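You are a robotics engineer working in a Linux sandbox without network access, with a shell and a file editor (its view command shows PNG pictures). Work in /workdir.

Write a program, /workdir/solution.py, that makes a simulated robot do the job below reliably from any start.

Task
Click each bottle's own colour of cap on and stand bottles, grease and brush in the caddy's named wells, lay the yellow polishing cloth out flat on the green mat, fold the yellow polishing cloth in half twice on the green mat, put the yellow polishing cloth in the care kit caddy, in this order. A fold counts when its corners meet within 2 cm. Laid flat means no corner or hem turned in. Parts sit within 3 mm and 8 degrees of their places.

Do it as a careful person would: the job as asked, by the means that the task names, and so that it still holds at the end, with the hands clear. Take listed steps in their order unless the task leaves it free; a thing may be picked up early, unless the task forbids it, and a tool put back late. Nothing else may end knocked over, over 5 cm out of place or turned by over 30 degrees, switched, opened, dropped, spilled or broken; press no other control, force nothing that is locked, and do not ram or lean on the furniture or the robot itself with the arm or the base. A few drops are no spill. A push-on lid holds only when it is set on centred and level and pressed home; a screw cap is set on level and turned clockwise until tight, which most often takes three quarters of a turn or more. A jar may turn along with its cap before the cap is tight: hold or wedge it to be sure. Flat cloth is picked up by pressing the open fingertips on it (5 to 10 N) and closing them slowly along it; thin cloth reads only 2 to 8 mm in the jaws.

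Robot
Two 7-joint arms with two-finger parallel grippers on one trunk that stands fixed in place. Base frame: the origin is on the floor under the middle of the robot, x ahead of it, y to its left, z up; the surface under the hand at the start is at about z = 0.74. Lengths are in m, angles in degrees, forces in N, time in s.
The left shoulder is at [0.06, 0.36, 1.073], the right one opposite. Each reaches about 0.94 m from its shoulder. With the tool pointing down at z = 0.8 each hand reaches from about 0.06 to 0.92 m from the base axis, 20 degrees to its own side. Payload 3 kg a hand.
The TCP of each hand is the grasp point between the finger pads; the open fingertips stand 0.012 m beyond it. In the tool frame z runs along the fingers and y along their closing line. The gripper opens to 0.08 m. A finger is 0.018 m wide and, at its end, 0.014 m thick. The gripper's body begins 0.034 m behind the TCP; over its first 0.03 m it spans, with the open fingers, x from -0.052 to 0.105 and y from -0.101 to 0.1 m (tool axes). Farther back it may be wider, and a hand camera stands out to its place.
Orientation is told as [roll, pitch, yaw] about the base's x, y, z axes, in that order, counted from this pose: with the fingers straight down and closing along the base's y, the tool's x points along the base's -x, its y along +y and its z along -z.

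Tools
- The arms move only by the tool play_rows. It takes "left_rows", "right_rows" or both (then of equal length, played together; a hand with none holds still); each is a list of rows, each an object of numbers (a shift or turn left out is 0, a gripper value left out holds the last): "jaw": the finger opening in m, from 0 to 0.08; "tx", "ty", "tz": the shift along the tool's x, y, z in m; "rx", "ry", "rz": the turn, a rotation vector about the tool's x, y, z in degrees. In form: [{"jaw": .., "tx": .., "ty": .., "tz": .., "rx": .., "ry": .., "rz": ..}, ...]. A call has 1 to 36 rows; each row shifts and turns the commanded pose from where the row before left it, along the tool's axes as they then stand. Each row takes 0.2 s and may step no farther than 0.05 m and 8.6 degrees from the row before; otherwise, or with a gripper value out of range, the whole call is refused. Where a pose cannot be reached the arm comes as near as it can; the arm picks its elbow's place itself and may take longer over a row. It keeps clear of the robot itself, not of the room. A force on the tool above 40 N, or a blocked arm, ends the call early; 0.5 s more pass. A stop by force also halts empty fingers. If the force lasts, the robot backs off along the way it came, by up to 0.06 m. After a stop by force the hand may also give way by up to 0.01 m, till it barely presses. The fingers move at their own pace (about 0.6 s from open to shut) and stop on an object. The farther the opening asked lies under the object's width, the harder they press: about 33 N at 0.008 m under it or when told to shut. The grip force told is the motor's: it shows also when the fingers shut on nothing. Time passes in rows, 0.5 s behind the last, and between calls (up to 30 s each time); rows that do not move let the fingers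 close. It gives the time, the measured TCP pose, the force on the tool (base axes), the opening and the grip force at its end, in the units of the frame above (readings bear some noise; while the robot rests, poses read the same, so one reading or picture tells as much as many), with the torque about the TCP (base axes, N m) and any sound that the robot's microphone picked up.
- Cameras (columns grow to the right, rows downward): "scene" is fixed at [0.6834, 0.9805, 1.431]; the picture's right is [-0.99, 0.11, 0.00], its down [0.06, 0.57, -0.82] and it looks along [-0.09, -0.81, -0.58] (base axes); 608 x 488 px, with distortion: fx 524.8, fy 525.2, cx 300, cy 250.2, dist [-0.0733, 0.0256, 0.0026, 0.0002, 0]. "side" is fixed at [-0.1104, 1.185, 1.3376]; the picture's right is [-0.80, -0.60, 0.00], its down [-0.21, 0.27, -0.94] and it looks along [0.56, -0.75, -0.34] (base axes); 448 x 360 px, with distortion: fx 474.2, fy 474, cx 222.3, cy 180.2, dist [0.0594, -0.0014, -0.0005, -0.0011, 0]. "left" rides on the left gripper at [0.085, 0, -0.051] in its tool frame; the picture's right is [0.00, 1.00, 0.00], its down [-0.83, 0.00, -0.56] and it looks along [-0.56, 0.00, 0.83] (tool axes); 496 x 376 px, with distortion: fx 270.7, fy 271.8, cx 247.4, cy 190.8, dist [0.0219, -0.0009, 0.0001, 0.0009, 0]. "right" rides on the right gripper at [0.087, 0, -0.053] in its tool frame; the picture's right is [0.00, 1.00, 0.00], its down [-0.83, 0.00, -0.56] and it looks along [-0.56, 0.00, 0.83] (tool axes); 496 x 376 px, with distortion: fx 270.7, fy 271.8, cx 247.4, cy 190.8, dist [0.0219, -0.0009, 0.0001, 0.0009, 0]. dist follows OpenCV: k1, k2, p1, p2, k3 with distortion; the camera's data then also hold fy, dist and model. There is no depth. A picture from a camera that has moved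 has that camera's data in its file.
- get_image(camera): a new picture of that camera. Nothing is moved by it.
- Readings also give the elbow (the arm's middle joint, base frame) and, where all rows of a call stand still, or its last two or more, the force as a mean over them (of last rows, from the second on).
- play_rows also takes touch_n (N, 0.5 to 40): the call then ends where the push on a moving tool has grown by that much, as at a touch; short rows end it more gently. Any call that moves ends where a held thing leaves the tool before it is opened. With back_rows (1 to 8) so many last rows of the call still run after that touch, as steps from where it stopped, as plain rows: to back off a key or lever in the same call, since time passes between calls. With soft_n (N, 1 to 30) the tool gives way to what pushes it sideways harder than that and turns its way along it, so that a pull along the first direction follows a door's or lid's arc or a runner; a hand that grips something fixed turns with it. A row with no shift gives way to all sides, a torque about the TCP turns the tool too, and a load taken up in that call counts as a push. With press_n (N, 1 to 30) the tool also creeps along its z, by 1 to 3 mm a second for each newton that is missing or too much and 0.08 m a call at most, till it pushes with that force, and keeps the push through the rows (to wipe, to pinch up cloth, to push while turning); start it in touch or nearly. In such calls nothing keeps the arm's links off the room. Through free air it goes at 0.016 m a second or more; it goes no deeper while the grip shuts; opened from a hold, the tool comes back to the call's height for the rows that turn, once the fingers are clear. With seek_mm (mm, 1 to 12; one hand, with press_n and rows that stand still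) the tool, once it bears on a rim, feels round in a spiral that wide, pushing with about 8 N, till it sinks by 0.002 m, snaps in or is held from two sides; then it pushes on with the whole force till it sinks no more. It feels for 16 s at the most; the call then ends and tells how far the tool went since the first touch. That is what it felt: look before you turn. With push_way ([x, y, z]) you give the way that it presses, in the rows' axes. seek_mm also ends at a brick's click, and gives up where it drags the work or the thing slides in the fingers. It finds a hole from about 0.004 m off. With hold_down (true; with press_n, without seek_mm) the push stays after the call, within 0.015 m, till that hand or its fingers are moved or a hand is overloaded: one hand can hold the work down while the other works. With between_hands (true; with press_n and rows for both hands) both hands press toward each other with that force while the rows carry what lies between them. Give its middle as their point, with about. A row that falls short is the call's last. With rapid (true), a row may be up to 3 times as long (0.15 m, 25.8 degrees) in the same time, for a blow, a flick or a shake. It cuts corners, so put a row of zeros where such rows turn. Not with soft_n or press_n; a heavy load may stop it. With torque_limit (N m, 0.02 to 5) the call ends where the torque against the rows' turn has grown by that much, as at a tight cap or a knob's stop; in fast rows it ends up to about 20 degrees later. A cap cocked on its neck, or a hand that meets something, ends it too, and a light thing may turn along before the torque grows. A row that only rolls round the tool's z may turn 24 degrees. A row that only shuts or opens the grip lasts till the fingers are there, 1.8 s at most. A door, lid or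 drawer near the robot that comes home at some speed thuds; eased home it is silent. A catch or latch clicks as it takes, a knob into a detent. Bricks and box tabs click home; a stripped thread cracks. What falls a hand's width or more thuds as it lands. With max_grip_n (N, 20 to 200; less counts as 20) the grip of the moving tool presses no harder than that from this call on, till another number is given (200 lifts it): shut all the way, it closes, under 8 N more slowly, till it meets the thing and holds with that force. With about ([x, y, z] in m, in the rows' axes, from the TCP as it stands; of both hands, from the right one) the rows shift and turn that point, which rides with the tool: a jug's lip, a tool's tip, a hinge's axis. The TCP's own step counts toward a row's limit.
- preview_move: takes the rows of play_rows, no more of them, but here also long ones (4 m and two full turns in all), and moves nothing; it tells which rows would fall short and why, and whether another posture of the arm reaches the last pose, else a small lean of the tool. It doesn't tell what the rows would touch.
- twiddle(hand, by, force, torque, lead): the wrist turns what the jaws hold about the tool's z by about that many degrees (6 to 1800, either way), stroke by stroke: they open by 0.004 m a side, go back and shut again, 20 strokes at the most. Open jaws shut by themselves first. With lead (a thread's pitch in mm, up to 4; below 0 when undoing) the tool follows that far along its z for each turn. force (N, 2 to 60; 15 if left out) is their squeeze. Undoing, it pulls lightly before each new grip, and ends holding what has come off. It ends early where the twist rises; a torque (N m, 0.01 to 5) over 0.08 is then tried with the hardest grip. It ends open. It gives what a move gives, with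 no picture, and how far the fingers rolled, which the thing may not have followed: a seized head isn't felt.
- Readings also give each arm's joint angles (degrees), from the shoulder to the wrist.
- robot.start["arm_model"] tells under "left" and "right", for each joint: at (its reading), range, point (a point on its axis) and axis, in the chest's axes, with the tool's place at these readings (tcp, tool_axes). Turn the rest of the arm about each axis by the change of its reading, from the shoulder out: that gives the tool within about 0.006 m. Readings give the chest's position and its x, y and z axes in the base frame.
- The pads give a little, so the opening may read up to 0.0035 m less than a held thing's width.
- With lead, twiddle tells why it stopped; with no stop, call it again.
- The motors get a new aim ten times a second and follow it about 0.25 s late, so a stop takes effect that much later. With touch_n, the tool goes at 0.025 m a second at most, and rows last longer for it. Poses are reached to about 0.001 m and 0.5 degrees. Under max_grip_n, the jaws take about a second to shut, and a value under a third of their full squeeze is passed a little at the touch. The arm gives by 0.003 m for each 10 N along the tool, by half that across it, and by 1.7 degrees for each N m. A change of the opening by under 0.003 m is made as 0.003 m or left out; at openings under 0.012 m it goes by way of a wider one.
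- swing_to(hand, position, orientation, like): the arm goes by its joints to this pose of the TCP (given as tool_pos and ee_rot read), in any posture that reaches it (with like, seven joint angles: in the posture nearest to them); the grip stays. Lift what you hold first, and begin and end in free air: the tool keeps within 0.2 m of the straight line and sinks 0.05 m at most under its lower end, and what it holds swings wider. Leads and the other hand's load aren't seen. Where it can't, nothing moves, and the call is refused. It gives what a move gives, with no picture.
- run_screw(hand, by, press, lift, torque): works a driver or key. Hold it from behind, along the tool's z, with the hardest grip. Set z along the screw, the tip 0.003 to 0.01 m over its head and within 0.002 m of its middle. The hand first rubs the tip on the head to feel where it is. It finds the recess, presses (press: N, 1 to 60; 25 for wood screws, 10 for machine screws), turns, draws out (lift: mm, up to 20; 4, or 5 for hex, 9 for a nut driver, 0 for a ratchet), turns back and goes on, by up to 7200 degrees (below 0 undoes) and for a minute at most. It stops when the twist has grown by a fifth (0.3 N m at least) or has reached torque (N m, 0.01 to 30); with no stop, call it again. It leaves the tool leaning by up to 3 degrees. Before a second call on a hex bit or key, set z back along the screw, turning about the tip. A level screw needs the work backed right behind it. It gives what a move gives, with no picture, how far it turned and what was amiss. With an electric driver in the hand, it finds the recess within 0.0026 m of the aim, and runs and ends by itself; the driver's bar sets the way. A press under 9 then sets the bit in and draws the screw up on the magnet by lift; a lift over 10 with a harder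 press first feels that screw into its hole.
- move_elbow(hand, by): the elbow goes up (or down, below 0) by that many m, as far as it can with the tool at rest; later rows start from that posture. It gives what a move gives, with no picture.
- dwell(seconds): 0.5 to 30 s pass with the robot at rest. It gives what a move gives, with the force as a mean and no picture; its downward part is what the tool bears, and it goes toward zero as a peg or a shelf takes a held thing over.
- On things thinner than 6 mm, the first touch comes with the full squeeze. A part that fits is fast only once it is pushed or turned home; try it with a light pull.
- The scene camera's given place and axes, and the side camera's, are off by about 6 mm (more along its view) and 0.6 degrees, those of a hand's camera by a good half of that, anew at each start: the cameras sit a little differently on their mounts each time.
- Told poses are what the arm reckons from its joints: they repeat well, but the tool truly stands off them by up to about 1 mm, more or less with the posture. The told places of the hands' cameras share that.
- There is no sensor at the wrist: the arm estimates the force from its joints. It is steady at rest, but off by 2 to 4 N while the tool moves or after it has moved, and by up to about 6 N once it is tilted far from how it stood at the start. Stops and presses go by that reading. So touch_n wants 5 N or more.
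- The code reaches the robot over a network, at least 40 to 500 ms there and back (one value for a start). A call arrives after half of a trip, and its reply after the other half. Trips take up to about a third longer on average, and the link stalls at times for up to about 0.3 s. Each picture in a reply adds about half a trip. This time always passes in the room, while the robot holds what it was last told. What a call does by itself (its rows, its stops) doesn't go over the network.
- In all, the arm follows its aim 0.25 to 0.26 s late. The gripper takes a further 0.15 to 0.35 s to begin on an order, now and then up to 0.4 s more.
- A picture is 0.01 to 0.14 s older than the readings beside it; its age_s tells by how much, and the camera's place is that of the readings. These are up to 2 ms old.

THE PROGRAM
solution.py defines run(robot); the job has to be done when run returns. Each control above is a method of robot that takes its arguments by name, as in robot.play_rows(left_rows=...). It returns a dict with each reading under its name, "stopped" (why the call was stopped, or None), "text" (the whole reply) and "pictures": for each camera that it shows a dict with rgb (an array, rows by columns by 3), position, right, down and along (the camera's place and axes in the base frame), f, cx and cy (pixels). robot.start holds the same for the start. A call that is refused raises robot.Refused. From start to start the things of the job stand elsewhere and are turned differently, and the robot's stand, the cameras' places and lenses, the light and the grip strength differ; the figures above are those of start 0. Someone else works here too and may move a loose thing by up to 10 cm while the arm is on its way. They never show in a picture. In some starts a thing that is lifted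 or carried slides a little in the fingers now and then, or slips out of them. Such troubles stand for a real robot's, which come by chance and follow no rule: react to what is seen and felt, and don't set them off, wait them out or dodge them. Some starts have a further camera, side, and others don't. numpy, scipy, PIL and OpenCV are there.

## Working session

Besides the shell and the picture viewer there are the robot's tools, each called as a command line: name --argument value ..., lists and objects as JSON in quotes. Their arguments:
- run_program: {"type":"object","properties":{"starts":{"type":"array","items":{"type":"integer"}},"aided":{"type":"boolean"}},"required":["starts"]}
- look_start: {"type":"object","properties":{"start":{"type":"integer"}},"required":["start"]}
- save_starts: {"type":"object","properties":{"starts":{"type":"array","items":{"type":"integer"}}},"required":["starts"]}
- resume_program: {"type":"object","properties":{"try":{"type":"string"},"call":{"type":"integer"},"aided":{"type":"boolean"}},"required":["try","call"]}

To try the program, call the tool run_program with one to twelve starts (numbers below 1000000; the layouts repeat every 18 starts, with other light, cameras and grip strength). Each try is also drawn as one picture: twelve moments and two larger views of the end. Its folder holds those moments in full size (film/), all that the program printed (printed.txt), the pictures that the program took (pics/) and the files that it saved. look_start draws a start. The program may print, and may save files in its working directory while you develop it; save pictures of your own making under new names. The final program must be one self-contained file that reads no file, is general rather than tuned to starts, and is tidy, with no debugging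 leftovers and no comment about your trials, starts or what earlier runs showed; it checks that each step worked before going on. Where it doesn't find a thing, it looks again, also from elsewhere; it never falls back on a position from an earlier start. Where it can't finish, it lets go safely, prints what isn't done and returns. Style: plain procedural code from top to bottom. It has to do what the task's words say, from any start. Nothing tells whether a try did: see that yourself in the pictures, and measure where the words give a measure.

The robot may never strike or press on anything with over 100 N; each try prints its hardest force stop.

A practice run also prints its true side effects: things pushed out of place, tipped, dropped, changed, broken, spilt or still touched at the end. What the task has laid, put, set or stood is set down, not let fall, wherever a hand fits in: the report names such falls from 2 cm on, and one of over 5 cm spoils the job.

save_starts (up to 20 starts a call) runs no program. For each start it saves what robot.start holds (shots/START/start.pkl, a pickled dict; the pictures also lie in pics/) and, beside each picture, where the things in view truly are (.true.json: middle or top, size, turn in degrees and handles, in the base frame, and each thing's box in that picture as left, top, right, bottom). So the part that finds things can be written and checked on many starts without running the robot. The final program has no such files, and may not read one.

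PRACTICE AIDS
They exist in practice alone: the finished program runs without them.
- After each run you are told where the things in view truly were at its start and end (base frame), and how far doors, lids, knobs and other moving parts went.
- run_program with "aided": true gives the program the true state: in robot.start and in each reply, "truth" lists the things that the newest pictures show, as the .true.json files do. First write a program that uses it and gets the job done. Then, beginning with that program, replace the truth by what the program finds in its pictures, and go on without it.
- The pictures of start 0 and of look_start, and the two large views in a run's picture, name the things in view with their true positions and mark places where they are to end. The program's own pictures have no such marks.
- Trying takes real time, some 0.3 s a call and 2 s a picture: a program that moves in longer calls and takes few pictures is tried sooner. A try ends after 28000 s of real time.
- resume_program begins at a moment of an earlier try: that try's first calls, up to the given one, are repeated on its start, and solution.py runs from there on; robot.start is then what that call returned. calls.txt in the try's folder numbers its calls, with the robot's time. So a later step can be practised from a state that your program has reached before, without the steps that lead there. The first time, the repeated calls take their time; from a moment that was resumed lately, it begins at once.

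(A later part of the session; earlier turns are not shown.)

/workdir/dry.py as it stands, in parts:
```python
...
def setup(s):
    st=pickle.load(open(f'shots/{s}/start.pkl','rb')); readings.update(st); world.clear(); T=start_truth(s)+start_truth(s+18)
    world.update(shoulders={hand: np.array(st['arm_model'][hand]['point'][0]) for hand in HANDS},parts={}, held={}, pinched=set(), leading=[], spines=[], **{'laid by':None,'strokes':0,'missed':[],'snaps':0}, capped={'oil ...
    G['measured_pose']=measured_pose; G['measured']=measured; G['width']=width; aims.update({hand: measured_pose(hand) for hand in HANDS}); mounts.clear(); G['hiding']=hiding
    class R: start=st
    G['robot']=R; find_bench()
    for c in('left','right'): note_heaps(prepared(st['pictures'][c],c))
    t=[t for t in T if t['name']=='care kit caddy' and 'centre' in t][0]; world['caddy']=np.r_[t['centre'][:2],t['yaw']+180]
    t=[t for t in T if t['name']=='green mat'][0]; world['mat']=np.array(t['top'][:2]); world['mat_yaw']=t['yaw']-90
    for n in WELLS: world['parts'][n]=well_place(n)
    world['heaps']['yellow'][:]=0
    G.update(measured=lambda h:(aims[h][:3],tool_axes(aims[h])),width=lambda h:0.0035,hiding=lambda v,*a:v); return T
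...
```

```bash
cd /workdir; sed -i "s/parts={}, held={},/parts={}, held={}, fallen=set(), handled=None,/" dry.py; timeout 500 python3 t22.py AE 2>&1 | grep -v "plan\|pinch" | cut -c1-170 | tail -30; cat src/p4_cloth.py
```

```text
== A
  laid l(0.010,0.674,1.100 y15 l0) r(-0.215,-0.140,0.770 y15 l1) ['right']
  side l(0.053,-0.094,0.900 y-170 l25) r(-0.212,-0.159,0.900 y10 l5) []
  hem hem
  relay True
  fold1 True 0
  fold2
     l(-0.111,-0.065,0.900 y0 l25)
  stow [ -45. -135.]
     l(-0.443,0.052,0.900 y-90 l0)
  even
     l(-0.412,0.046,0.900 y-90 l0) r(-0.792,-0.293,1.100 y-60 l0) 1
  out of tray
     l(0.010,0.674,1.100 y15 l0) r(-0.215,-0.140,0.770 y15 l1) {'right'}
  time 12.0
== E
  laid l(-0.343,0.640,1.100 y15 l0) r(-0.160,-0.140,0.770 y15 l0) ['right']
  side l(0.022,0.153,0.900 y-90 l25) r(0.061,-0.131,0.900 y-90 l0) []
  hem corner
  relay True
  fold1 True 0
  fold2
     r(-0.111,-0.065,0.900 y0 l25)
  stow [ -45. -135.]
     r(-0.443,0.051,0.900 y90 l0)
  even
     l(-0.410,0.051,0.900 y-90 l0) r(-0.227,-0.308,1.100 y-15 l0) 1
  out of tray
     l(-0.410,0.542,1.100 y0 l0) r(-0.160,-0.140,0.770 y15 l0) {'right'}
  time 16.9


# ---------------------------------------------------------------- pinching the cloth

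def strong_hand():
    """The hand that reaches more of the mat."""
    return min(HANDS, key=lambda hand: distance(world['mat'], shoulder(hand)))


def see_cloth(span=0.4):
    """Looks at the whole cloth with a free hand's camera, from farther and from elsewhere if need be."""
    hands = [hand for hand in HANDS if hand not in world['pinched']]
    for count, place in enumerate([None] * 3 + [place for lookout in CLOTH_LOOKOUTS for place in (lookout, None)]):
        try:
            view = look_at(bench_point(*place) if place else at_height(world['cloth'], TABLE), span + 0.04 * (count % 3), hands)
        except Trouble as trouble:
            print(f'Could not look for the cloth from one place: {trouble}.')
            continue
        note_heaps(view)
        for hand in world['pinched']:
            view = hiding(view, box_corners(aims[hand], hand_boxes(0.0)))
        cloth = find_cloth(view)
        if cloth and cloth['area'] > 0.006:
            world['cloth'], world['eye'] = cloth['middle'], view['at']
            if cloth['whole'] or world['pinched']:
                return cloth
    raise Trouble('the cloth is not to be seen')


def brushing(places, height):
    """How deep the ends of a hand's body would dip into the T-shirt at some places, with the TCP at a height over the bench."""
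    heights = cv2.dilate(world['heaps']['orange'], disc(2))
    cells = np.clip(np.round(grid_cells(world['heap_grid'], places)).astype(int), 0, np.array(heights.shape[::-1]) - 1)
    return np.maximum(heights[cells[..., 1], cells[..., 0]] - height - 0.03, 0)


def misses_at(spot):
    return sum(distance(spot['at'], place) < 0.03 for place in world['missed'])


def pinch_for(spot):
    """How a spot is pinched: with the fingers wider apart and farther on the cloth after each miss there."""
    how, misses = PINCHES[spot['kind']], misses_at(spot)
    return {**how, 'jaw': min(how['jaw'] + 0.01 * misses, 0.08), 'inset': how['inset'] + 0.005 * misses,
            'least': how['least'] if misses < 2 else EMPTY}


def pinch_options(hand, spot, closing, slack):
    """The costs and poses of a hand that pinches a spot on the cloth's edge, closing along a way or within some slack of it."""
    if distance(spot['at'], shoulder(hand)) > 0.9 or misses_at(spot) > (1 if spot['kind'] == 'corner' else 2):
        return []
    points, inward, how, options = clutter('yellow', 'orange'), angle_of(spot['inward']), pinch_for(spot), []
    for turn in range(-slack, slack + 1, 15):
        askew = wrap(closing + turn - inward, 180)
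        way, bias = heading(inward + askew), np.clip(askew, -45, 45) * (spot['kind'] == 'corner')
        point = spot['at'] + how['inset'] * heading(inward - 0.5 * bias) + how['depth'] * way
        cost = abs(turn) / 20 + max(abs(askew) - 50, 0) / 10 + 40 * brushing(point + np.outer([-0.1, 0.1], way), TIP).max()
        if all(on_firm_ground(place) for place in point + np.outer([-0.5, 0, 0.5], how['jaw'] * way)):
            tilts = [tilt for tilt in range(-30, 31, 6) if abs(tilt) >= how['tilt']]
            options += [(cost + more, pose) for more, pose in poses_at(
                hand, at_height(point, floor_at(point) + TIP), closing + turn + np.array([-90, 90]), how['jaw'], points, tilts, lean=how['roll'] * way)]
    return options


def on_firm_ground(place):
    """Whether a fingertip at a place has the bench or the tray's floor under it, and can't catch the caddy's walls."""
    local = caddy_coords(place)
    return on_bench(place, 0.006) and ((np.abs(local) > CADDY_SIZE / 2 + 0.016).any() or (np.abs(local - TRAY) < TRAY_HALF - 0.016).all())


def pair_options(left, right, slack):
    """The costs and poses of both hands pinching a spot each, their pads in one line and their cameras best outside."""
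    line, options = unit(right['at'] - left['at']), []
    for hand, spot, inward in zip(HANDS, (left, right), (line, -line)):
        own = [(cost + 1.5 * (heading(pose[3]) @ inward < 0), pose) for cost, pose in pinch_options(hand, spot, angle_of(line) + 90, slack)]
        options.append(sorted(own, key=lambda option: option[0])[:12 if slack else None])
    pairs = [(a[0] + b[0] + crowding(poses), poses) for a, b in itertools.product(*options) for poses in [{'left': a[1], 'right': b[1]}]]
    return sorted((pair for pair in pairs if np.isfinite(pair[0])), key=lambda pair: pair[0])[:30]


def crowding(poses):
    gap = arms_gap(poses)
    return 200 * max(0.033 - gap, 0) if gap > CROWD else np.inf


def closing_rows(pose, spot):
    """Rows that shut the fingers. In a sweep the inner one stays put and pins all layers."""
    how = pinch_for(spot)
    if not how['sweep']:
        return [{'jaw': 0.0}, {}]
    side = np.sign(tool_axes(pose)[:2, 1] @ spot['inward'])
    openings = np.append(np.linspace(how['jaw'], 0.013, int((how['jaw'] - 0.013) / 0.006) + 1), 0.0)
    return [{'jaw': float(after), 'ty': float(side * min(before - after, 0.008) / 2)} for before, after in zip(openings, openings[1:])] + [{}] * 4


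def pinch(poses, spots):
    """Brings one or both hands over their spots, looks again where those lie, presses on them and shuts the fingers."""
    starts, hows = {}, {hand: pinch_for(spot) for hand, spot in spots.items()}
    for hand in sorted(poses, key=lambda hand: hand == strong_hand()):
        pose, spot = poses[hand], spots[hand]
        above = shifted(pose, dz=0.1)
        aside = shifted(above, *0.07 * unit((pose - aims[OTHER[hand]])[:2]))
        travel(hand, aside if world['pinched'] and can_reach(hand, aside) else above, jaw=hows[hand]['jaw'])
        world['pinched'].add(hand)
        move(hand, above)
        shift = spot_again(look(hand), spot, world['eye']) - spot['at']
        pose = shifted(pose, *(shift if spot['kind'] == 'corner' else shift @ spot['inward'] * spot['inward']))
        starts[hand] = shifted(pose, *-0.012 * tool_axes(pose)[:, 2])
    move_hands({hand: [shifted(pose, dz=0.03)] for hand, pose in starts.items()}, step=0.015)
    move_hands({hand: [pose] for hand, pose in starts.items()}, step=0.005, touch_n=12)
    rows = {hand: [{}] * 7 + closing_rows(poses[hand], spots[hand]) for hand in poses}
    rows = {hand + '_rows': own + [{}] * (max(map(len, rows.values())) - len(own)) for hand, own in rows.items()}
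    stopped = call('play_rows', **rows, press_n=max(how['press'] for how in hows.values()), max_grip_n=20)['stopped']
    aims.update({hand: measured_pose(hand) for hand in poses})
    if not stopped and all(width(hand) >= hows[hand]['least'] for hand in poses):
        if max(map(width, poses)) > JAMMED:
            set_jaws(poses, 0.0, max_grip_n=200)
        move_hands({hand: [shifted(aims[hand], dz=0.03)] for hand in poses}, step=0.015, rest=1)
    missed = [spots[hand]['at'] for hand in poses if stopped or width(hand) < hows[hand]['least']]
    world['missed'] += missed
    if missed:
        raise Trouble(stopped or 'the fingers did not get hold of the cloth')


def check_pinches(hands=HANDS, least=EMPTY):
    if any(width(hand) < least for hand in hands):
        raise Trouble('the fingers do not hold the cloth')


def skimming(pose, z, jaw=0.0):
    """The same pose at the height where its lowest fingertip is at z."""
    return shifted(pose, dz=z - box_corners(pose, hand_boxes(jaw)[len(HAND_BOXES):])[:, 2].min())


def farthest(hand, forward):
    """The pose that a hand comes to if it goes as much of a level way forward as it can."""
    poses = [lifted(hand, shifted(aims[hand], *share * np.array(forward)), 0.0) for share in (1.0, 0.8, 0.6, 0.4, 0.2)]
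    return next((pose for pose in poses if can_reach(hand, pose) and room_gap(pose) > 0.002), aims[hand])


def release(*hands, forward=(0.0, 0.0)):
    """Opens the fingers and draws the hands back, after going some way forward: the rear finger then smooths the pinched edge out."""
    make_way(hands[0], [lifted(hands[0], aims[hands[0]], TRAVEL_Z)])
    swept = {hand: farthest(hand, forward) for hand in hands}
    move_hands({hand: [farthest(hand, 0.008 * unit(np.array(forward)))] for hand in hands}, jaw=0.018, rest=2)
    clear = {hand: shifted(pose, *-0.05 * tool_axes(pose)[:, 2]) for hand, pose in swept.items()}
    move_hands({hand: [swept[hand], clear[hand], lifted(hand, clear[hand], TRAVEL_Z)] for hand in hands}, step=0.012)
    world['pinched'] -= set(hands)


def put_cloth_down(turning):
    """After a mishap: lays what still hangs from the hands on the bench and lets go of it."""
    holders = [hand for hand in world['pinched'] if EMPTY <= width(hand) < 0.012]
    if any(aims[hand][2] > MAT_TOP + 0.07 or not on_bench(aims[hand], 0.012) for hand in holders):
        keeper = 'right' if 'right' in holders else 'left'
        if OTHER[keeper] in world['pinched']:
            release(OTHER[keeper])
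        drag_by_one(keeper, turning)
    elif holders:
        move_hands({hand: [make_pose(at_height(aims[hand], min(aims[hand][2], floor_at(aims[hand][:2]) + 0.025)), aims[hand][3], aims[hand][4:])]
                    for hand in holders}, step=0.015)
    if world['pinched']:
        release(*world['pinched'])


# ---------------------------------------------------------------- laying the cloth

def note_laid(middle, leading=(), by=None):
    """Keeps where the cloth now lies, where the hands let go of it, and by what they held it."""
    world.update({'cloth': middle, 'leading': list(leading), 'laid by': by, 'missed': []})


def kite_plan(hand, turning):
    """The poses in which a hand drags the cloth up over the bench's edge, in the right hand's reach and as far as it can."""
    points, options = clutter('yellow', 'orange'), []
    for short in (0.0, 0.06, 0.12):
        places = KITE_PATH - np.outer(KITE_PATH[:, 0] > 0, [short, 0.0])
        lanes = [max(u for u in np.arange(-0.4, -0.159, 0.005) if distance(bench_point(u, -along), shoulder('right')) < reach)
                 for (along, _), reach in zip(places, (0.77, 0.81, 0.83, 0.83, 0.79))]
        for yaw in yaw_choices(hand, bench_point(-0.2, 0.0), world['mat_yaw'], 15):
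            path = [reaching(hand, bench_point(u, -along, MAT_TOP + up), yaw) for u, (along, up) in zip(lanes, places)]
            cost = abs(wrap(yaw - world['mat_yaw'] - 15, 180)) / 20 + abs(yaw - bearing(hand, path[-1])) / 100 if turning else abs(yaw - aims[hand][3])
            options.append((cost + strain(hand, list(np.linspace(path[-2], path[-1], 8)) + path, points), path))
        if cheapest(options):
            return cheapest(options)[1]
    raise Trouble('the hand has no way to lay the cloth')


def drag_by_one(hand, turning=True):
    """Hangs the cloth from one hand in front of the bench and drags it up over the edge. It trails out as a kite."""
    path = [reaching(hand, at_height(aims[hand], MAT_TOP + KITE_PATH[0, 1] + 0.04), aims[hand][3]), *kite_plan(hand, turning)]
    make_way(hand, path)
    move(hand, *path[:2], step=0.03, rest=1)
    check_pinches([hand])
    move(hand, *path[2:4], step=0.025)
    move(hand, *path[4:], step=0.018)
    note_laid((path[-1][:2] + path[-2][:2]) / 2, [path[-1][:2]], 'corner')
    raise_elbow(hand, 20)
    check_pinches([hand])


def station(sweep, along, up, roll=0.0):
    """The poses of both hands at one place of a sweep, their fingers pointing back by some roll.

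    A sweep has a base point and a way to go, the line from the left hand to the right one and their span,
    and for each hand a grip: its yaw off that line, and how far its fingers lean toward the other hand.
    """
    way, line = heading(sweep['way']), heading(sweep['line'])
    return {hand: reaching(hand, at_height(sweep['base'] + along * way + side * sweep['span'] / 2 * line, MAT_TOP + up),
                           sweep['line'] + sweep[hand][0], -side * sweep[hand][1] * line - roll * way) for hand, side in zip(HANDS, (-1, 1))}


def sweep_of(poses):
    """The sweep on which two hands stand."""
    line = wrap(angle_of(poses['right'] - poses['left']) + 90) - 90
    return {'base': (poses['left'] + poses['right'])[:2] / 2, 'way': 0.0, 'line': line, 'span': distance(poses['left'], poses['right']),
            **{hand: np.array([poses[hand][3] - line, -side * poses[hand][4:] @ heading(line)]) for hand, side in zip(HANDS, (-1, 1))}}


def strain(hand, poses, points):
    """What it costs a hand to pass through some poses of a sweep."""
    free = all(can_reach(hand, pose) and room_gap(pose, 0.03, points) > 0.002 and wrist_clears(hand, pose, points) for pose in poses)
    return max(np.linalg.norm(pose[4:]) for pose in poses) / 20 if free else np.inf


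def edge_sketches(span, skew, run):
    """Sweeps that drag the cloth up over the bench's front edge, the right hand leading by some skew; each with a cost."""
    end, line = bench_point(0.012 - MAT_SIZE[0] / 2, -run)[:2], wrap(world['mat_yaw'] + skew - 90) - 90
    for slant in (0, 8, 16):
        way = world['mat_yaw'] - 90 + slant
        yield slant / 8, {'base': end - span / 2 * heading(line) - run * heading(way), 'way': way, 'line': line, 'span': span}


def open_sketches(span, places, ground):
    """For each line and way, the cost and the sweep whose base suits the arms best, with a stretch of its way lying on the mat."""
    bases = make_grid(bench_point(-0.08, 0.0), world['mat_yaw'], 0.15, 0.15, 0.006).reshape(-1, 2)
    natural = angle_of(sum(heading(bearing(hand, bench_point(-0.1, 0.0))) for hand in HANDS)) - 90
    for line, side in itertools.product(natural + wrap(world['mat_yaw'] + np.arange(0, 360, 10) - natural), (90, -90)):
        way, across = heading(line + side), heading(line)
        patch = bases[:, None] + [along * way + aside * (span / 2 + 0.01) * across for along in ground for aside in (-1, 1)]
        costs = 300 * np.maximum(np.abs(bench_coords(patch)) + 0.006 - MAT_SIZE / 2, 0).max(axis=(1, 2))
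        for hand, aside in zip(HANDS, (-1, 1)):
            spots = bases[:, None] + np.outer(places[:, 0], way) + aside * span / 2 * across
            far = np.linalg.norm(spots - shoulder(hand)[:2], axis=2).max(axis=1)
< truncated lines 275-296 >
...       crowded = max(crowding({'left': a, 'right': b}) for a, b in zip(left[2], right[2])) / (3 if now else 1)
            turn = abs(sketch['line'] - now['line']) / 60 if now else 0
            plans.append((cost + left[0] + right[0] + crowded + turn, {**sketch, 'left': left[1], 'right': right[1]}))
    return cheapest(plans) and cheapest(plans)[1]


def follow(stations, **options):
    move_hands({hand: [poses[hand] for poses in stations] for hand in HANDS}, **options)
    check_pinches()


def lay_by_two(shape, skew=0.0):
    """Hangs the cloth from both hands and drags it out on the mat, over the bench's edge if the arms can do that. Gives the way."""
    now, (path, open_path) = sweep_of(aims), TWO_HAND_PATHS[shape]
    sweep = plan_sweep(edge_sketches(now['span'], skew, path[-1, 0]), path)
    if sweep is None:
        path, half = open_path, SIDE / (4 if shape == 'halved' else 2)
        sweep = plan_sweep(open_sketches(now['span'], path[[0, -1]], (-half, half)), path[[0, -2, -1]])
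    if sweep is None:
        raise Trouble('the arms have no way to lay the cloth')
    goal = {**sweep, 'base': sweep['base'] + path[0, 0] * heading(sweep['way']), 'way': 0.0}
    follow([station({key: now[key] + min(share * (2 if key in HANDS else 1), 1) * (goal[key] - now[key]) for key in now}, 0.0, up * path[0, 1])
            for share, up in ((0.1, 0.4), (0.25, 0.7), (0.45, 0.95), (0.6, 1.0), (0.8, 1.0))] + [station(sweep, *path[0])], step=0.022, rest=3)
    follow([station(sweep, *place) for place in path[1:]], step=0.015)
    note_laid(sweep['base'], [aims[hand][:2] for hand in HANDS if shape != 'halved'])
    release(*HANDS, forward=0.025 * heading(sweep['way']))
    return sweep['way']


# ---------------------------------------------------------------- spreading the cloth

def lies_open(cloth):
    """Whether the cloth is a full square with straight hems, all of it on the mat. Its corners may still be curled."""
    if cloth['area'] < 0.99 * SIDE ** 2 or (np.abs(bench_coords(cloth['outline'])) > MAT_SIZE / 2 + 0.012).any():
        return False
    corners = np.array([corner['at'] for corner in square_corners(cloth)])
    return np.linalg.norm(corners - np.roll(corners, 1, axis=0), axis=1).min() > SIDE - 0.004


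def curled_corners(cloth):
    """The corners that may be turned in. One that has been stroked out may stay a little more curled."""
    return [corner for corner in square_corners(cloth) if corner['short'] > CURLED + 0.0015 * world['strokes']]


def smooth_corner(corner):
    """Strokes a curled corner outward with shut fingers that skim the cloth. Tells whether a hand can do that."""
    points, inward, options = clutter('yellow', 'orange'), corner['inward'], []
    for hand, turn in itertools.product(HANDS, range(-90, 90, 15)):
        for yaw in yaw_choices(hand, corner['at'], angle_of(inward) + turn):
            start, end = (skimming(reaching(hand, at_height(corner['at'] + depth * inward, SKIM + 0.02), yaw), SKIM) for depth in (0.06, 0.002))
            path = [lifted(hand, start, SKIM + 0.06), shifted(start, dz=0.01), start, end, lifted(hand, end, SKIM + 0.04)]
            cost = abs(turn) / 60 + abs(yaw - bearing(hand, end)) / 120 + 40 * brushing(end[:2] + np.outer([-0.1, 0.1], heading(yaw + 90)), TIP).max()
            options.append((cost + strain(hand, path, points), hand, path))
    if not cheapest(options):
        return False
    _, hand, path = cheapest(options)
    travel(hand, path[0], jaw=0.0)
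    move(hand, *path[1:], step=0.01)
    move(hand, lifted(hand, path[-1], TRAVEL_Z))
    return True


def just_held(corner):
    return any(distance(corner['at'], place) < 0.06 for place in world['leading'])


def whole_hems(cloth):
    """The pairs of tips that look like the two ends of a hem, each with its flaws; those that were just held count as flawed."""
    hems = [(hem_flaws(cloth, *ends), ends) for ends in itertools.permutations([corner for corner in cloth['corners'] if corner['quality'] > 0.25], 2)]
    hems = [hem for hem in hems if hem[0] < 5]
    if cloth['area'] > 0.9 * SIDE ** 2:
        tips = box_tips(cloth)
        hems += [(6 + ((distance(a['at'], b['at']) - SIDE) / 0.012) ** 2, (a, b)) for a, b in zip(tips, tips[1:] + tips[:1])]
    return [(flaws + 2 * sum(map(just_held, ends)), ends) for flaws, ends in hems]


def lay_by_hem(cloth):
    """Lays the cloth out by the two corners of a hem. Tells whether it shows one that the hands can take."""
    best = cheapest((flaws + cost / 3, poses, {'left': left, 'right': right}) for flaws, ends in whole_hems(cloth)
                    for left, right in (ends, ends[::-1]) for cost, poses in pair_options(left, right, 30))
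    if best:
        pinch(*best[1:])
        lay_by_two('whole')
    return bool(best)


def lay_by_corner(cloth):
    """Takes the tip that is likeliest to be a corner, or else any part of the cloth, and drags it out. The right hand keeps its hold."""
    inside = [{'kind': 'body', 'at': tip, 'inward': unit(cloth['middle'] - tip), 'quality': 0.0}
              for angle in range(0, 360, 45) for tip in [tip_of(cloth['outline'], cloth['middle'], heading(angle), 1.0)]]
    for spots in (cloth['corners'], inside):
        best = cheapest((cost / 6 - 3 * spot['quality'] - 10 * distance(spot['at'], cloth['middle']) + 2 * just_held(spot) + (hand == 'left'),
                         hand, pose, spot) for spot in spots for hand in HANDS
                        for cost, pose in pinch_options(hand, spot, angle_of(spot['inward']), 75))
        if best:
            _, hand, pose, spot = best
            pinch({hand: pose}, {hand: spot})
            drag_by_one(hand)
            if hand == 'left':
                release(hand)
            return
    raise Trouble('no hand can get at the cloth')


def take_head(cloth):
    """The right hand takes the head of the kite that the left one has laid. Tells whether it can."""
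    way = heading(world['mat_yaw'] - 90)
    head = {'kind': 'corner', 'at': tip_of(cloth['outline'], world['leading'][0], way, 0.06), 'inward': -way}
    best = head['at'] is not None and cheapest(pinch_options('right', head, world['mat_yaw'] + 105, 30))
    if best:
        pinch({'right': best[1]}, {'right': head})
    return bool(best)


def lay_by_side(cloth):
    """While the right hand holds the kite's head, takes one of its side tips and lays it out by both: that frees a whole hem."""
    held, options = aims['right'][:2], []
    tail = np.linalg.norm(cloth['outline'] - held, axis=1).max()
    for side in (90, -90):
        outward = heading(angle_of(cloth['middle'] - held) + side)
        tip = tip_of(cloth['outline'], held, outward, min(0.31, max(tail - 0.03, 0.25)))
        if tip is not None and distance(tip, held) > 0.17:
            quality = max((corner['quality'] for corner in cloth['corners'] if distance(corner['at'], tip) < 0.015), default=0.0)
            merit = 30 * (tip - held) @ outward + 2 * quality - 25 * abs(distance(tip, held) - SIDE + 0.01)
            corner = {'kind': 'corner', 'at': tip, 'inward': -outward}
            options += [(cost + crowding({'left': pose, 'right': aims['right']}) - merit, pose, corner)
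                        for cost, pose in pinch_options('left', corner, angle_of(tip - held) + 90, 45)]
    if cheapest(options):
        _, pose, corner = cheapest(options)
        pinch({'left': pose}, {'left': corner})
        lay_by_two('roughly', 10.0)
    else:
        release('right')


def spread(cloth):
    """Takes one step toward a flat cloth. A hem that didn't open the cloth out isn't tried again."""
    world['strokes'], world['spines'] = 0, []
    if world['pinched']:
        lay_by_side(cloth)
        world['laid by'] = 'side'
    elif (world['laid by'] != 'hem' or cloth['area'] > 0.75 * SIDE ** 2) and lay_by_hem(cloth):
        world['laid by'] = 'hem'
    elif world['laid by'] != 'corner' or not take_head(cloth):
        lay_by_corner(cloth)
    return True


# ---------------------------------------------------------------- folding and stowing the cloth

def is_folded(cloth, folds):
    """Whether the outline is the full rectangle that so many good folds leave."""
    (least, most), size = FOLDED[folds], np.array(rectangle(cloth['outline'])[2:])
    return (least < size).all() and (size < most).all() and cloth['area'] > 0.84 * size.prod()


def side_middle(cloth, kind, a, b):
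    """The spot on the outline halfway from one corner to the next, anticlockwise."""
    inward = heading(angle_of(b - a) + 90)
    return {'kind': kind, 'at': tip_of(cloth['outline'], (a + b) / 2, -inward, 0.04, 2.0), 'inward': inward}


def fold_middle(cloth, kind, spine):
    """The middle of the fold that faces some way."""
    tips = [tip['at'] for tip in box_tips(cloth)]
    return min((side_middle(cloth, kind, tips[k - 1], tips[k]) for k in range(4)), key=lambda spot: spot['inward'] @ heading(spine))


def fold_once(cloth):
    """Lifts the cloth by its middle line, so that both halves hang together, and lays it down. Tells whether the hands can do that."""
    corners = [corner['at'] for corner in square_corners(cloth)]
    middles = [side_middle(cloth, 'hem', corners[k - 1], corners[k]) for k in range(4)]
    pairs = [{'left': middles[k], 'right': middles[k - 2]} for k in range(4)]
    best = cheapest((cost, poses, spots) for spots in pairs for cost, poses in pair_options(spots['left'], spots['right'], 0))
    if best:
        pinch(*best[1:])
        world['spines'] = [lay_by_two('halved')]
    return bool(best)


def fold_twice(cloth):
    """Lifts the once folded cloth by its centre, so that all four corners hang together, and drags it up over the bench's edge.

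    It comes to lie with its second fold on the caddy's side. Tells whether the hand can do that.
    """
    hand, spot, points, options = strong_hand(), fold_middle(cloth, 'centre', world['spines'][0]), clutter('yellow', 'orange'), []
    lean, way = heading(world['mat_yaw']), heading(world['mat_yaw'] - 90)
    for (cost, pose), u in itertools.product(pinch_options(hand, spot, angle_of(spot['inward']) + 90, 0), (-0.09, -0.11)):
        for yaw in yaw_choices(hand, bench_point(u, 0.0), pose[3] + angle_of(-lean) - angle_of(spot['inward']), 360):
            path = [reaching(hand, bench_point(u, -along, MAT_TOP + up), yaw, tilt * lean) for along, up, tilt in CENTRE_PATH]
            options.append((cost + abs(pose[4:] @ spot['inward'] - 18) / 4 + abs(yaw - pose[3]) / 200 + strain(hand, path, points), pose, path))
    if not cheapest(options):
        return False
    _, pose, path = cheapest(options)
    make_way(hand, [pose, *path])
    pinch({hand: pose}, {hand: spot})
    move(hand, reaching(hand, at_height(aims[hand], path[0][2]), aims[hand][3], -CENTRE_PATH[0][2] * spot['inward']), step=0.012)
    move(hand, path[0], step=0.025, rest=5)
    move(hand, *path[1:], step=0.012)
    check_pinches([hand])
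    release(hand, forward=0.025 * way)
    note_laid(path[-1][:2] - 0.07 * way)
    world['spines'] = [angle_of(way + lean), angle_of(way - lean)]
    return True


def stow_cloth(cloth):
    """Takes the folded cloth by its last fold and draws it, low so that its layers stay together, over the rim into the caddy's tray.

    Tells whether the hand can do that.
    """
    search('caddy')
    tray, way = caddy_points(world['caddy'], TRAY), world['mat_yaw'] + 180 + wrap(world['caddy'][2] - world['mat_yaw'], 90)
    hand, spot, points, options = strong_hand(), fold_middle(cloth, 'spine', world['spines'][1]), clutter('yellow'), []
    for cost, pose in pinch_options(hand, spot, angle_of(spot['inward']), 0):
        yaw = pose[3] + wrap(way - angle_of(-spot['inward']))
        path = [reaching(hand, at_height(tray + along * heading(way), CADDY_FLOOR + up), yaw) for along, up in STOW_PATH]
        options.append((cost + strain(hand, path, points[points[:, 2] > CADDY_TOP]), pose, path))
    if floor_at(cloth['middle']) == CADDY_FLOOR or not cheapest(options):
        return False
    _, pose, path = cheapest(options)
    make_way(hand, [pose, *path])
    pinch({hand: pose}, {hand: spot})
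    move(hand, *path, step=0.01, turn=4)
    check_pinches([hand], PINCHES['spine']['least'])
    move(hand, path[-1], jaw=0.03, rest=3)
    release(hand)
    note_laid(tray)
    world['spines'], world['strokes'] = [spine + path[0][3] - pose[3] for spine in world['spines']], 0
    return True


def even_layers(cloth):
    """Strokes the stowed cloth's top layer lightly toward the corners that stick out under it. Tells whether a hand can do that."""
    world['strokes'] += 1
    gap, middle = corner_gap(cloth), rectangle(cloth['outline'])[0]
    start, yaws = at_height(middle, CADDY_FLOOR + TIP + 0.015), world['caddy'][2] + np.arange(0, 360, 90)
    best = cheapest((cost, hand, pose) for hand in HANDS for cost, pose in poses_at(hand, start, yaws, 0.04, clutter('yellow'), range(-18, 19, 6)))
    if not best or world['strokes'] > 4:
        return False
    _, hand, pose = best
    travel(hand, shifted(pose, dz=0.02), jaw=0.04)
    move(hand, pose, step=0.01)
    move(hand, shifted(pose, dz=-0.015), step=0.002, touch_n=5)
    end = shifted(aims[hand], *min(np.linalg.norm(gap) - 0.002, 0.02) * unit(gap))
    move(hand, end, shifted(end, dz=0.01), step=0.005)
    move(hand, lifted(hand, end, TRAVEL_Z))
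    return True


def in_tray(cloth):
    return (np.abs(caddy_coords(cloth['outline']) - TRAY) < 0.095).all()


def smooth(cloth):
    """Smooths the curled corners of a cloth that lies open. Tells whether the hands can do that."""
    corners = curled_corners(cloth)
    world['strokes'] += 1
    return world['strokes'] <= 2 and all(map(smooth_corner, corners))


def next_step(cloth):
    """What the cloth calls for as it lies; None if it is folded and stowed."""
    folds = len(world['spines'])
    if not folds:
        return spread if world['pinched'] or not lies_open(cloth) else smooth if curled_corners(cloth) else fold_once
    gap = np.linalg.norm(corner_gap(cloth)) if folds == 2 else 0.0
    if folds == 2 and in_tray(cloth):
        return None if is_folded(cloth, 2) and gap < min(0.7 + 0.1 * world['strokes'], 1) * CORNER_GAP else even_layers
    if is_folded(cloth, folds) and gap < CORNER_GAP:
        return fold_twice if folds == 1 else stow_cloth
    print('The fold is not good enough; the cloth is spread out again.')
    return spread


def cloth_step():
    """Looks at the cloth and does what it calls for; where that can't be done, spreads it anew. Tells whether the job is done."""
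    cloth = see_cloth(0.25 if len(world['spines']) == 2 else 0.4)
    step = next_step(cloth)
    if step and not step(cloth):
        spread(cloth)
    return step is None


def find_mat_closely():
    """Corrects the mat's place from a hand camera's view of all of it."""
    mat = find_mat([look_at(bench_point(-0.03, 0.0), 0.42)])
    if mat and distance(mat[0], world['mat']) < 0.04:
        world['mat'], world['mat_yaw'] = mat
```

```bash
cd /workdir; sed -n 272,298p src/p4_cloth.py; cat src/dev.py | cut -c1-220; cat build.sh; awk 'length>150' src/p*.py | wc -l;  awk 'length>140' src/p*.py | wc -l
```

```text
def follow(stations, **options):
    move_hands({hand: [poses[hand] for poses in stations] for hand in HANDS}, **options)
    check_pinches()


def lay_by_two(shape, skew=0.0):
    """Hangs the cloth from both hands and drags it out on the mat, over the bench's edge if the arms can do that. Gives the way."""
    now, (path, open_path) = sweep_of(aims), TWO_HAND_PATHS[shape]
    sweep = plan_sweep(edge_sketches(now['span'], skew, path[-1, 0]), path)
    if sweep is None:
        path, half = open_path, SIDE / (4 if shape == 'halved' else 2)
        sweep = plan_sweep(open_sketches(now['span'], path[[0, -1]], (-half, half)), path[[0, -2, -1]])
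    if sweep is None:
        raise Trouble('the arms have no way to lay the cloth')
    goal = {**sweep, 'base': sweep['base'] + path[0, 0] * heading(sweep['way']), 'way': 0.0}
    follow([station({key: now[key] + min(share * (2 if key in HANDS else 1), 1) * (goal[key] - now[key]) for key in now}, 0.0, up * path[0, 1])
            for share, up in ((0.1, 0.4), (0.25, 0.7), (0.45, 0.95), (0.6, 1.0), (0.8, 1.0))] + [station(sweep, *path[0])], step=0.022, rest=3)
    follow([station(sweep, *place) for place in path[1:]], step=0.015)
    note_laid(sweep['base'], [aims[hand][:2] for hand in HANDS if shape != 'halved'])
    release(*HANDS, forward=0.025 * heading(sweep['way']))
    return sweep['way']


# ---------------------------------------------------------------- spreading the cloth

def lies_open(cloth):
    """Whether the cloth is a full square with straight hems, all of it on the mat. Its corners may still be curled."""


# ---- development only
import sys, pickle, time, traceback, functools
LOG=[]; CALLS=[]; TRUTH=[]; DEPTH=[0]
_call=call
def call(control, **a):
    r=_call(control, **a)
    if r.get('truth'): TRUTH[:]=r['truth']
    if control=='get_image':
        p=dict(r['pictures'][a['camera']]); p['rgb']=cv2.imencode('.png',p['rgb'])[1]
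        LOG.append(dict(cam=a['camera'],pic=p,truth=r.get('truth'),S={k:v for k,v in readings.items() if k not in('pictures','text','truth')},
                        world=pickle.dumps({k:v for k,v in world.items() if k!='heap_grid'}),mounts=dict(mounts),aims=dict(aims),by=[f.name for f in traceback.extract_stack()[-7:-2]]))
    else:
        CALLS.append(dict(control=control,a={k:(v if not k.endswith('_rows') else len(v)) for k,v in a.items()},S={k:v for k,v in readings.items() if k not in('pictures','truth','arm_model')},aims=dict(aims),by=[f.name f
        extra=[l[:150] for l in r['text'].split('\n') if not l.startswith(('stops so far','hardest press','left_','right_','chest','t:','left joints','right joints')) and 'as much as was asked' not in l]
        if extra: print('  '*DEPTH[0]+'!',r['t'],extra)
    return r
def short(x):
    if isinstance(x,np.ndarray): return str(np.round(x,4).tolist()) if x.size<13 else 'arr'
    if isinstance(x,dict): return ('cloth(%.4f,%s,%s)'%(x['area'],x['whole'],[(np.round(bench_coords(c['at']),3).tolist(),round(c['quality'],2)) for c in x['corners']]) if 'outline' in x else 'corner(%s,%.2f)'%(np.round(
    if isinstance(x,(tuple,list,set)): return '('+','.join(short(v) for v in list(x)[:8])+')'
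    if isinstance(x,(float,np.floating)): return '%.4f'%x
    return 'fn' if callable(x) else str(x)
def traced(name):
    f=globals()[name]
    def g(*a,**k):
        print('  '*DEPTH[0]+name,short(a),'t',readings.get('t'),'#%d'%len(LOG)); DEPTH[0]+=1
        try: r=f(*a,**k)
        finally: DEPTH[0]-=1
        if r is not None: print('  '*DEPTH[0]+' ->',short(r))
        return r
    globals()[name]=g
def traced1(name):
    f=globals()[name]
    def g(*a,**k):
        r=f(*a,**k); print('  '*DEPTH[0]+name,short(a),'->',short(r),'t',readings.get('t'),'#%d'%len(LOG)); return r
    globals()[name]=g
def traced0(name):
    f=globals()[name]
    def g(*a,**k):
        print('  '*DEPTH[0]+'C|',name); DEPTH[0]+=1
        try: return f(*a,**k)
        finally: DEPTH[0]-=1
    globals()[name]=g
for n in 'search calibrate pick shift set_down click_cap stand_in_well into_well recover'.split(): traced(n)
for n in 'lower note_things'.split(): traced1(n)
for n in 'lay_by_corner take_head smooth_corner lay_by_side fold_once fold_twice stow_cloth even_layers'.split(): traced0(n)
def bc(p): return np.round([*bench_coords(p),p[2]-MAT_TOP],3).tolist()
def true_cloth():
    t=[t for t in TRUTH if t['name']=='yellow polishing cloth']
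    return (np.array(t[0]['own_corners']),t[0]['lies_open']) if t else (None,None)
def say(*a): print('  '*DEPTH[0]+'C|',*a)
_see=see_cloth
def see_cloth(*a):
    cl=_see(*a); C,o=true_cloth()
    if readings['t']>TMAX: raise SystemError('time')
    if C is not None:
        ids=lambda p:min((round(distance(p,c)*1000),k) for k,c in enumerate(C))
        r=rectangle(cl['outline']); T=np.array([t['at'] for t in box_tips(cl)]); g=[round(1000*float(np.linalg.norm(a-b))) for a,b in itertools.combinations(C,2)]
        if len(world['spines'])==2:
            ax=np.array([heading(a) for a in world['spines']]); o_=np.argsort(-C[:,2]); more='gap %d est %s top-down %s'%(max(g),(1000*np.r_[np.linalg.norm(corner_gap(cl)),ax@corner_gap(cl)]).round().astype(int).tolist()
        elif world['spines']: more='gaps %s'%sorted(g)[:2]
        elif cl['area']>0.97*SIDE**2 and not world['pinched']:
            Q=square_corners(cl); P=np.array([q['at'] for q in Q]); B=bench_coords(cl['outline'])
            more='min %d u %d v %d..%d %s %s'%(1000*np.linalg.norm(P-np.roll(P,1,0),axis=1).min(),1000*B[:,0].min(),1000*B[:,1].min(),1000*B[:,1].max(),' '.join('%sc%d:%d/%d/%d'%('*'*just_held(q),ids(q['at'])[1],1000*q['
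        else: more='hems '+' '.join('%.1f%s'%(f,'TF'[max(ids(e['at'])[0] for e in ends)>12]) for f,ends in whole_hems(cl))
        say('see #%d t%.0f open %.2f area %.2f %.0fx%.0f'%(len(LOG)-1,readings['t'],o,cl['area']/SIDE**2,1000*r[2],1000*r[3]),more)
    return cl
TMAX=2000
_see0=_see
def held(tag):
    look('scene'); C,o=true_cloth()
    if C is not None: say(tag,'#%d'%(len(LOG)-1),*['%s w%.1f %s'%(h[0],1000*width(h),' '.join('c%d%s'%(k,(1000*(c-measured(h)[0])@measured(h)[1]).round().astype(int).tolist()) for k,c in enumerate(C) if np.linalg.norm(c-
_pinch=pinch
def pinch(*a,**k):
    try: return _pinch(*a,**k)
    finally:
        if PICS: [look(h) for h in a[0]]
        held('pinch')
_plan=plan_sweep
def plan_sweep(sk,places):
    s=_plan(sk,places)
    if s: say('sweep span %.3f base %s way %.0f line %.0f L%s R%s gap %.3f'%(s['span'],bench_coords(s['base']).round(2),s['way']-world['mat_yaw'],s['line']-world['mat_yaw'],s['left'].astype(int),s['right'].astype(int),mi
    return s
PICS=False
def report(tag,cam='scene'):
    look(cam); C,_=true_cloth(); ax=np.array([heading(world['spines'][-1]),heading(world['spines'][-1]+90)])
    if C is not None: say(tag,'#%d'%(len(LOG)-1),[(1000*np.r_[ax@(c[:2]-C[0,:2]),c[2]-MAT_TOP]).round().astype(int).tolist() for c in C],'gaps',[round(1000*float(np.linalg.norm(a-b))) for a,b in itertools.combinations(C,
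_again=spot_again
def spot_again(view,corner,eye):
    p=_again(view,corner,eye); C,_=true_cloth(); ax=np.array([corner['inward'],heading(angle_of(corner['inward'])+90)])
    if C is not None: say('again',view['camera'],'#%d'%(len(LOG)-1),'moved',(1000*ax@(p-corner['at'])).round(),'true',[(1000*np.r_[ax@(c[:2]-p),c[2]-MAT_TOP]).round().tolist() for c in C if distance(c,p)<0.03])
    return p
def resumed(r):
    global robot
    robot=r; st=pickle.loads(STATE); readings.update(st['S']); readings.update(r.start); world.update(st['world']); world['pinched']=set(world['pinched']); world.setdefault('leading',[]); world.setdefault('snaps',0); wor
    world['heap_grid']=make_grid(bench_point(-0.1,-0.15),world['mat_yaw'],0.5,0.36,0.01)
    aims.update({h:measured_pose(h) for h in HANDS})
    for h in HANDS:
        if h not in mounts: calibrate(h)
    exec(RESUME)
STATE=None
_run=run
def run(r):
    out=sys.stdout; sys.stdout=open('out.txt','w',buffering=1)
    try: (resumed if STATE else _run)(r)
    except Exception: traceback.print_exc(file=sys.stdout); print(traceback.format_exc()[-300:],file=out)
    finally: print(mounts); pickle.dump(LOG,open('log.pkl','wb')); pickle.dump(CALLS,open('calls.pkl','wb'))

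cd /workdir; cat src/p[0-9]_*.py $@ > solution.py; python3 -m pyflakes solution.py 2>/dev/null | head; python3 -c "import solution"
6
21
```

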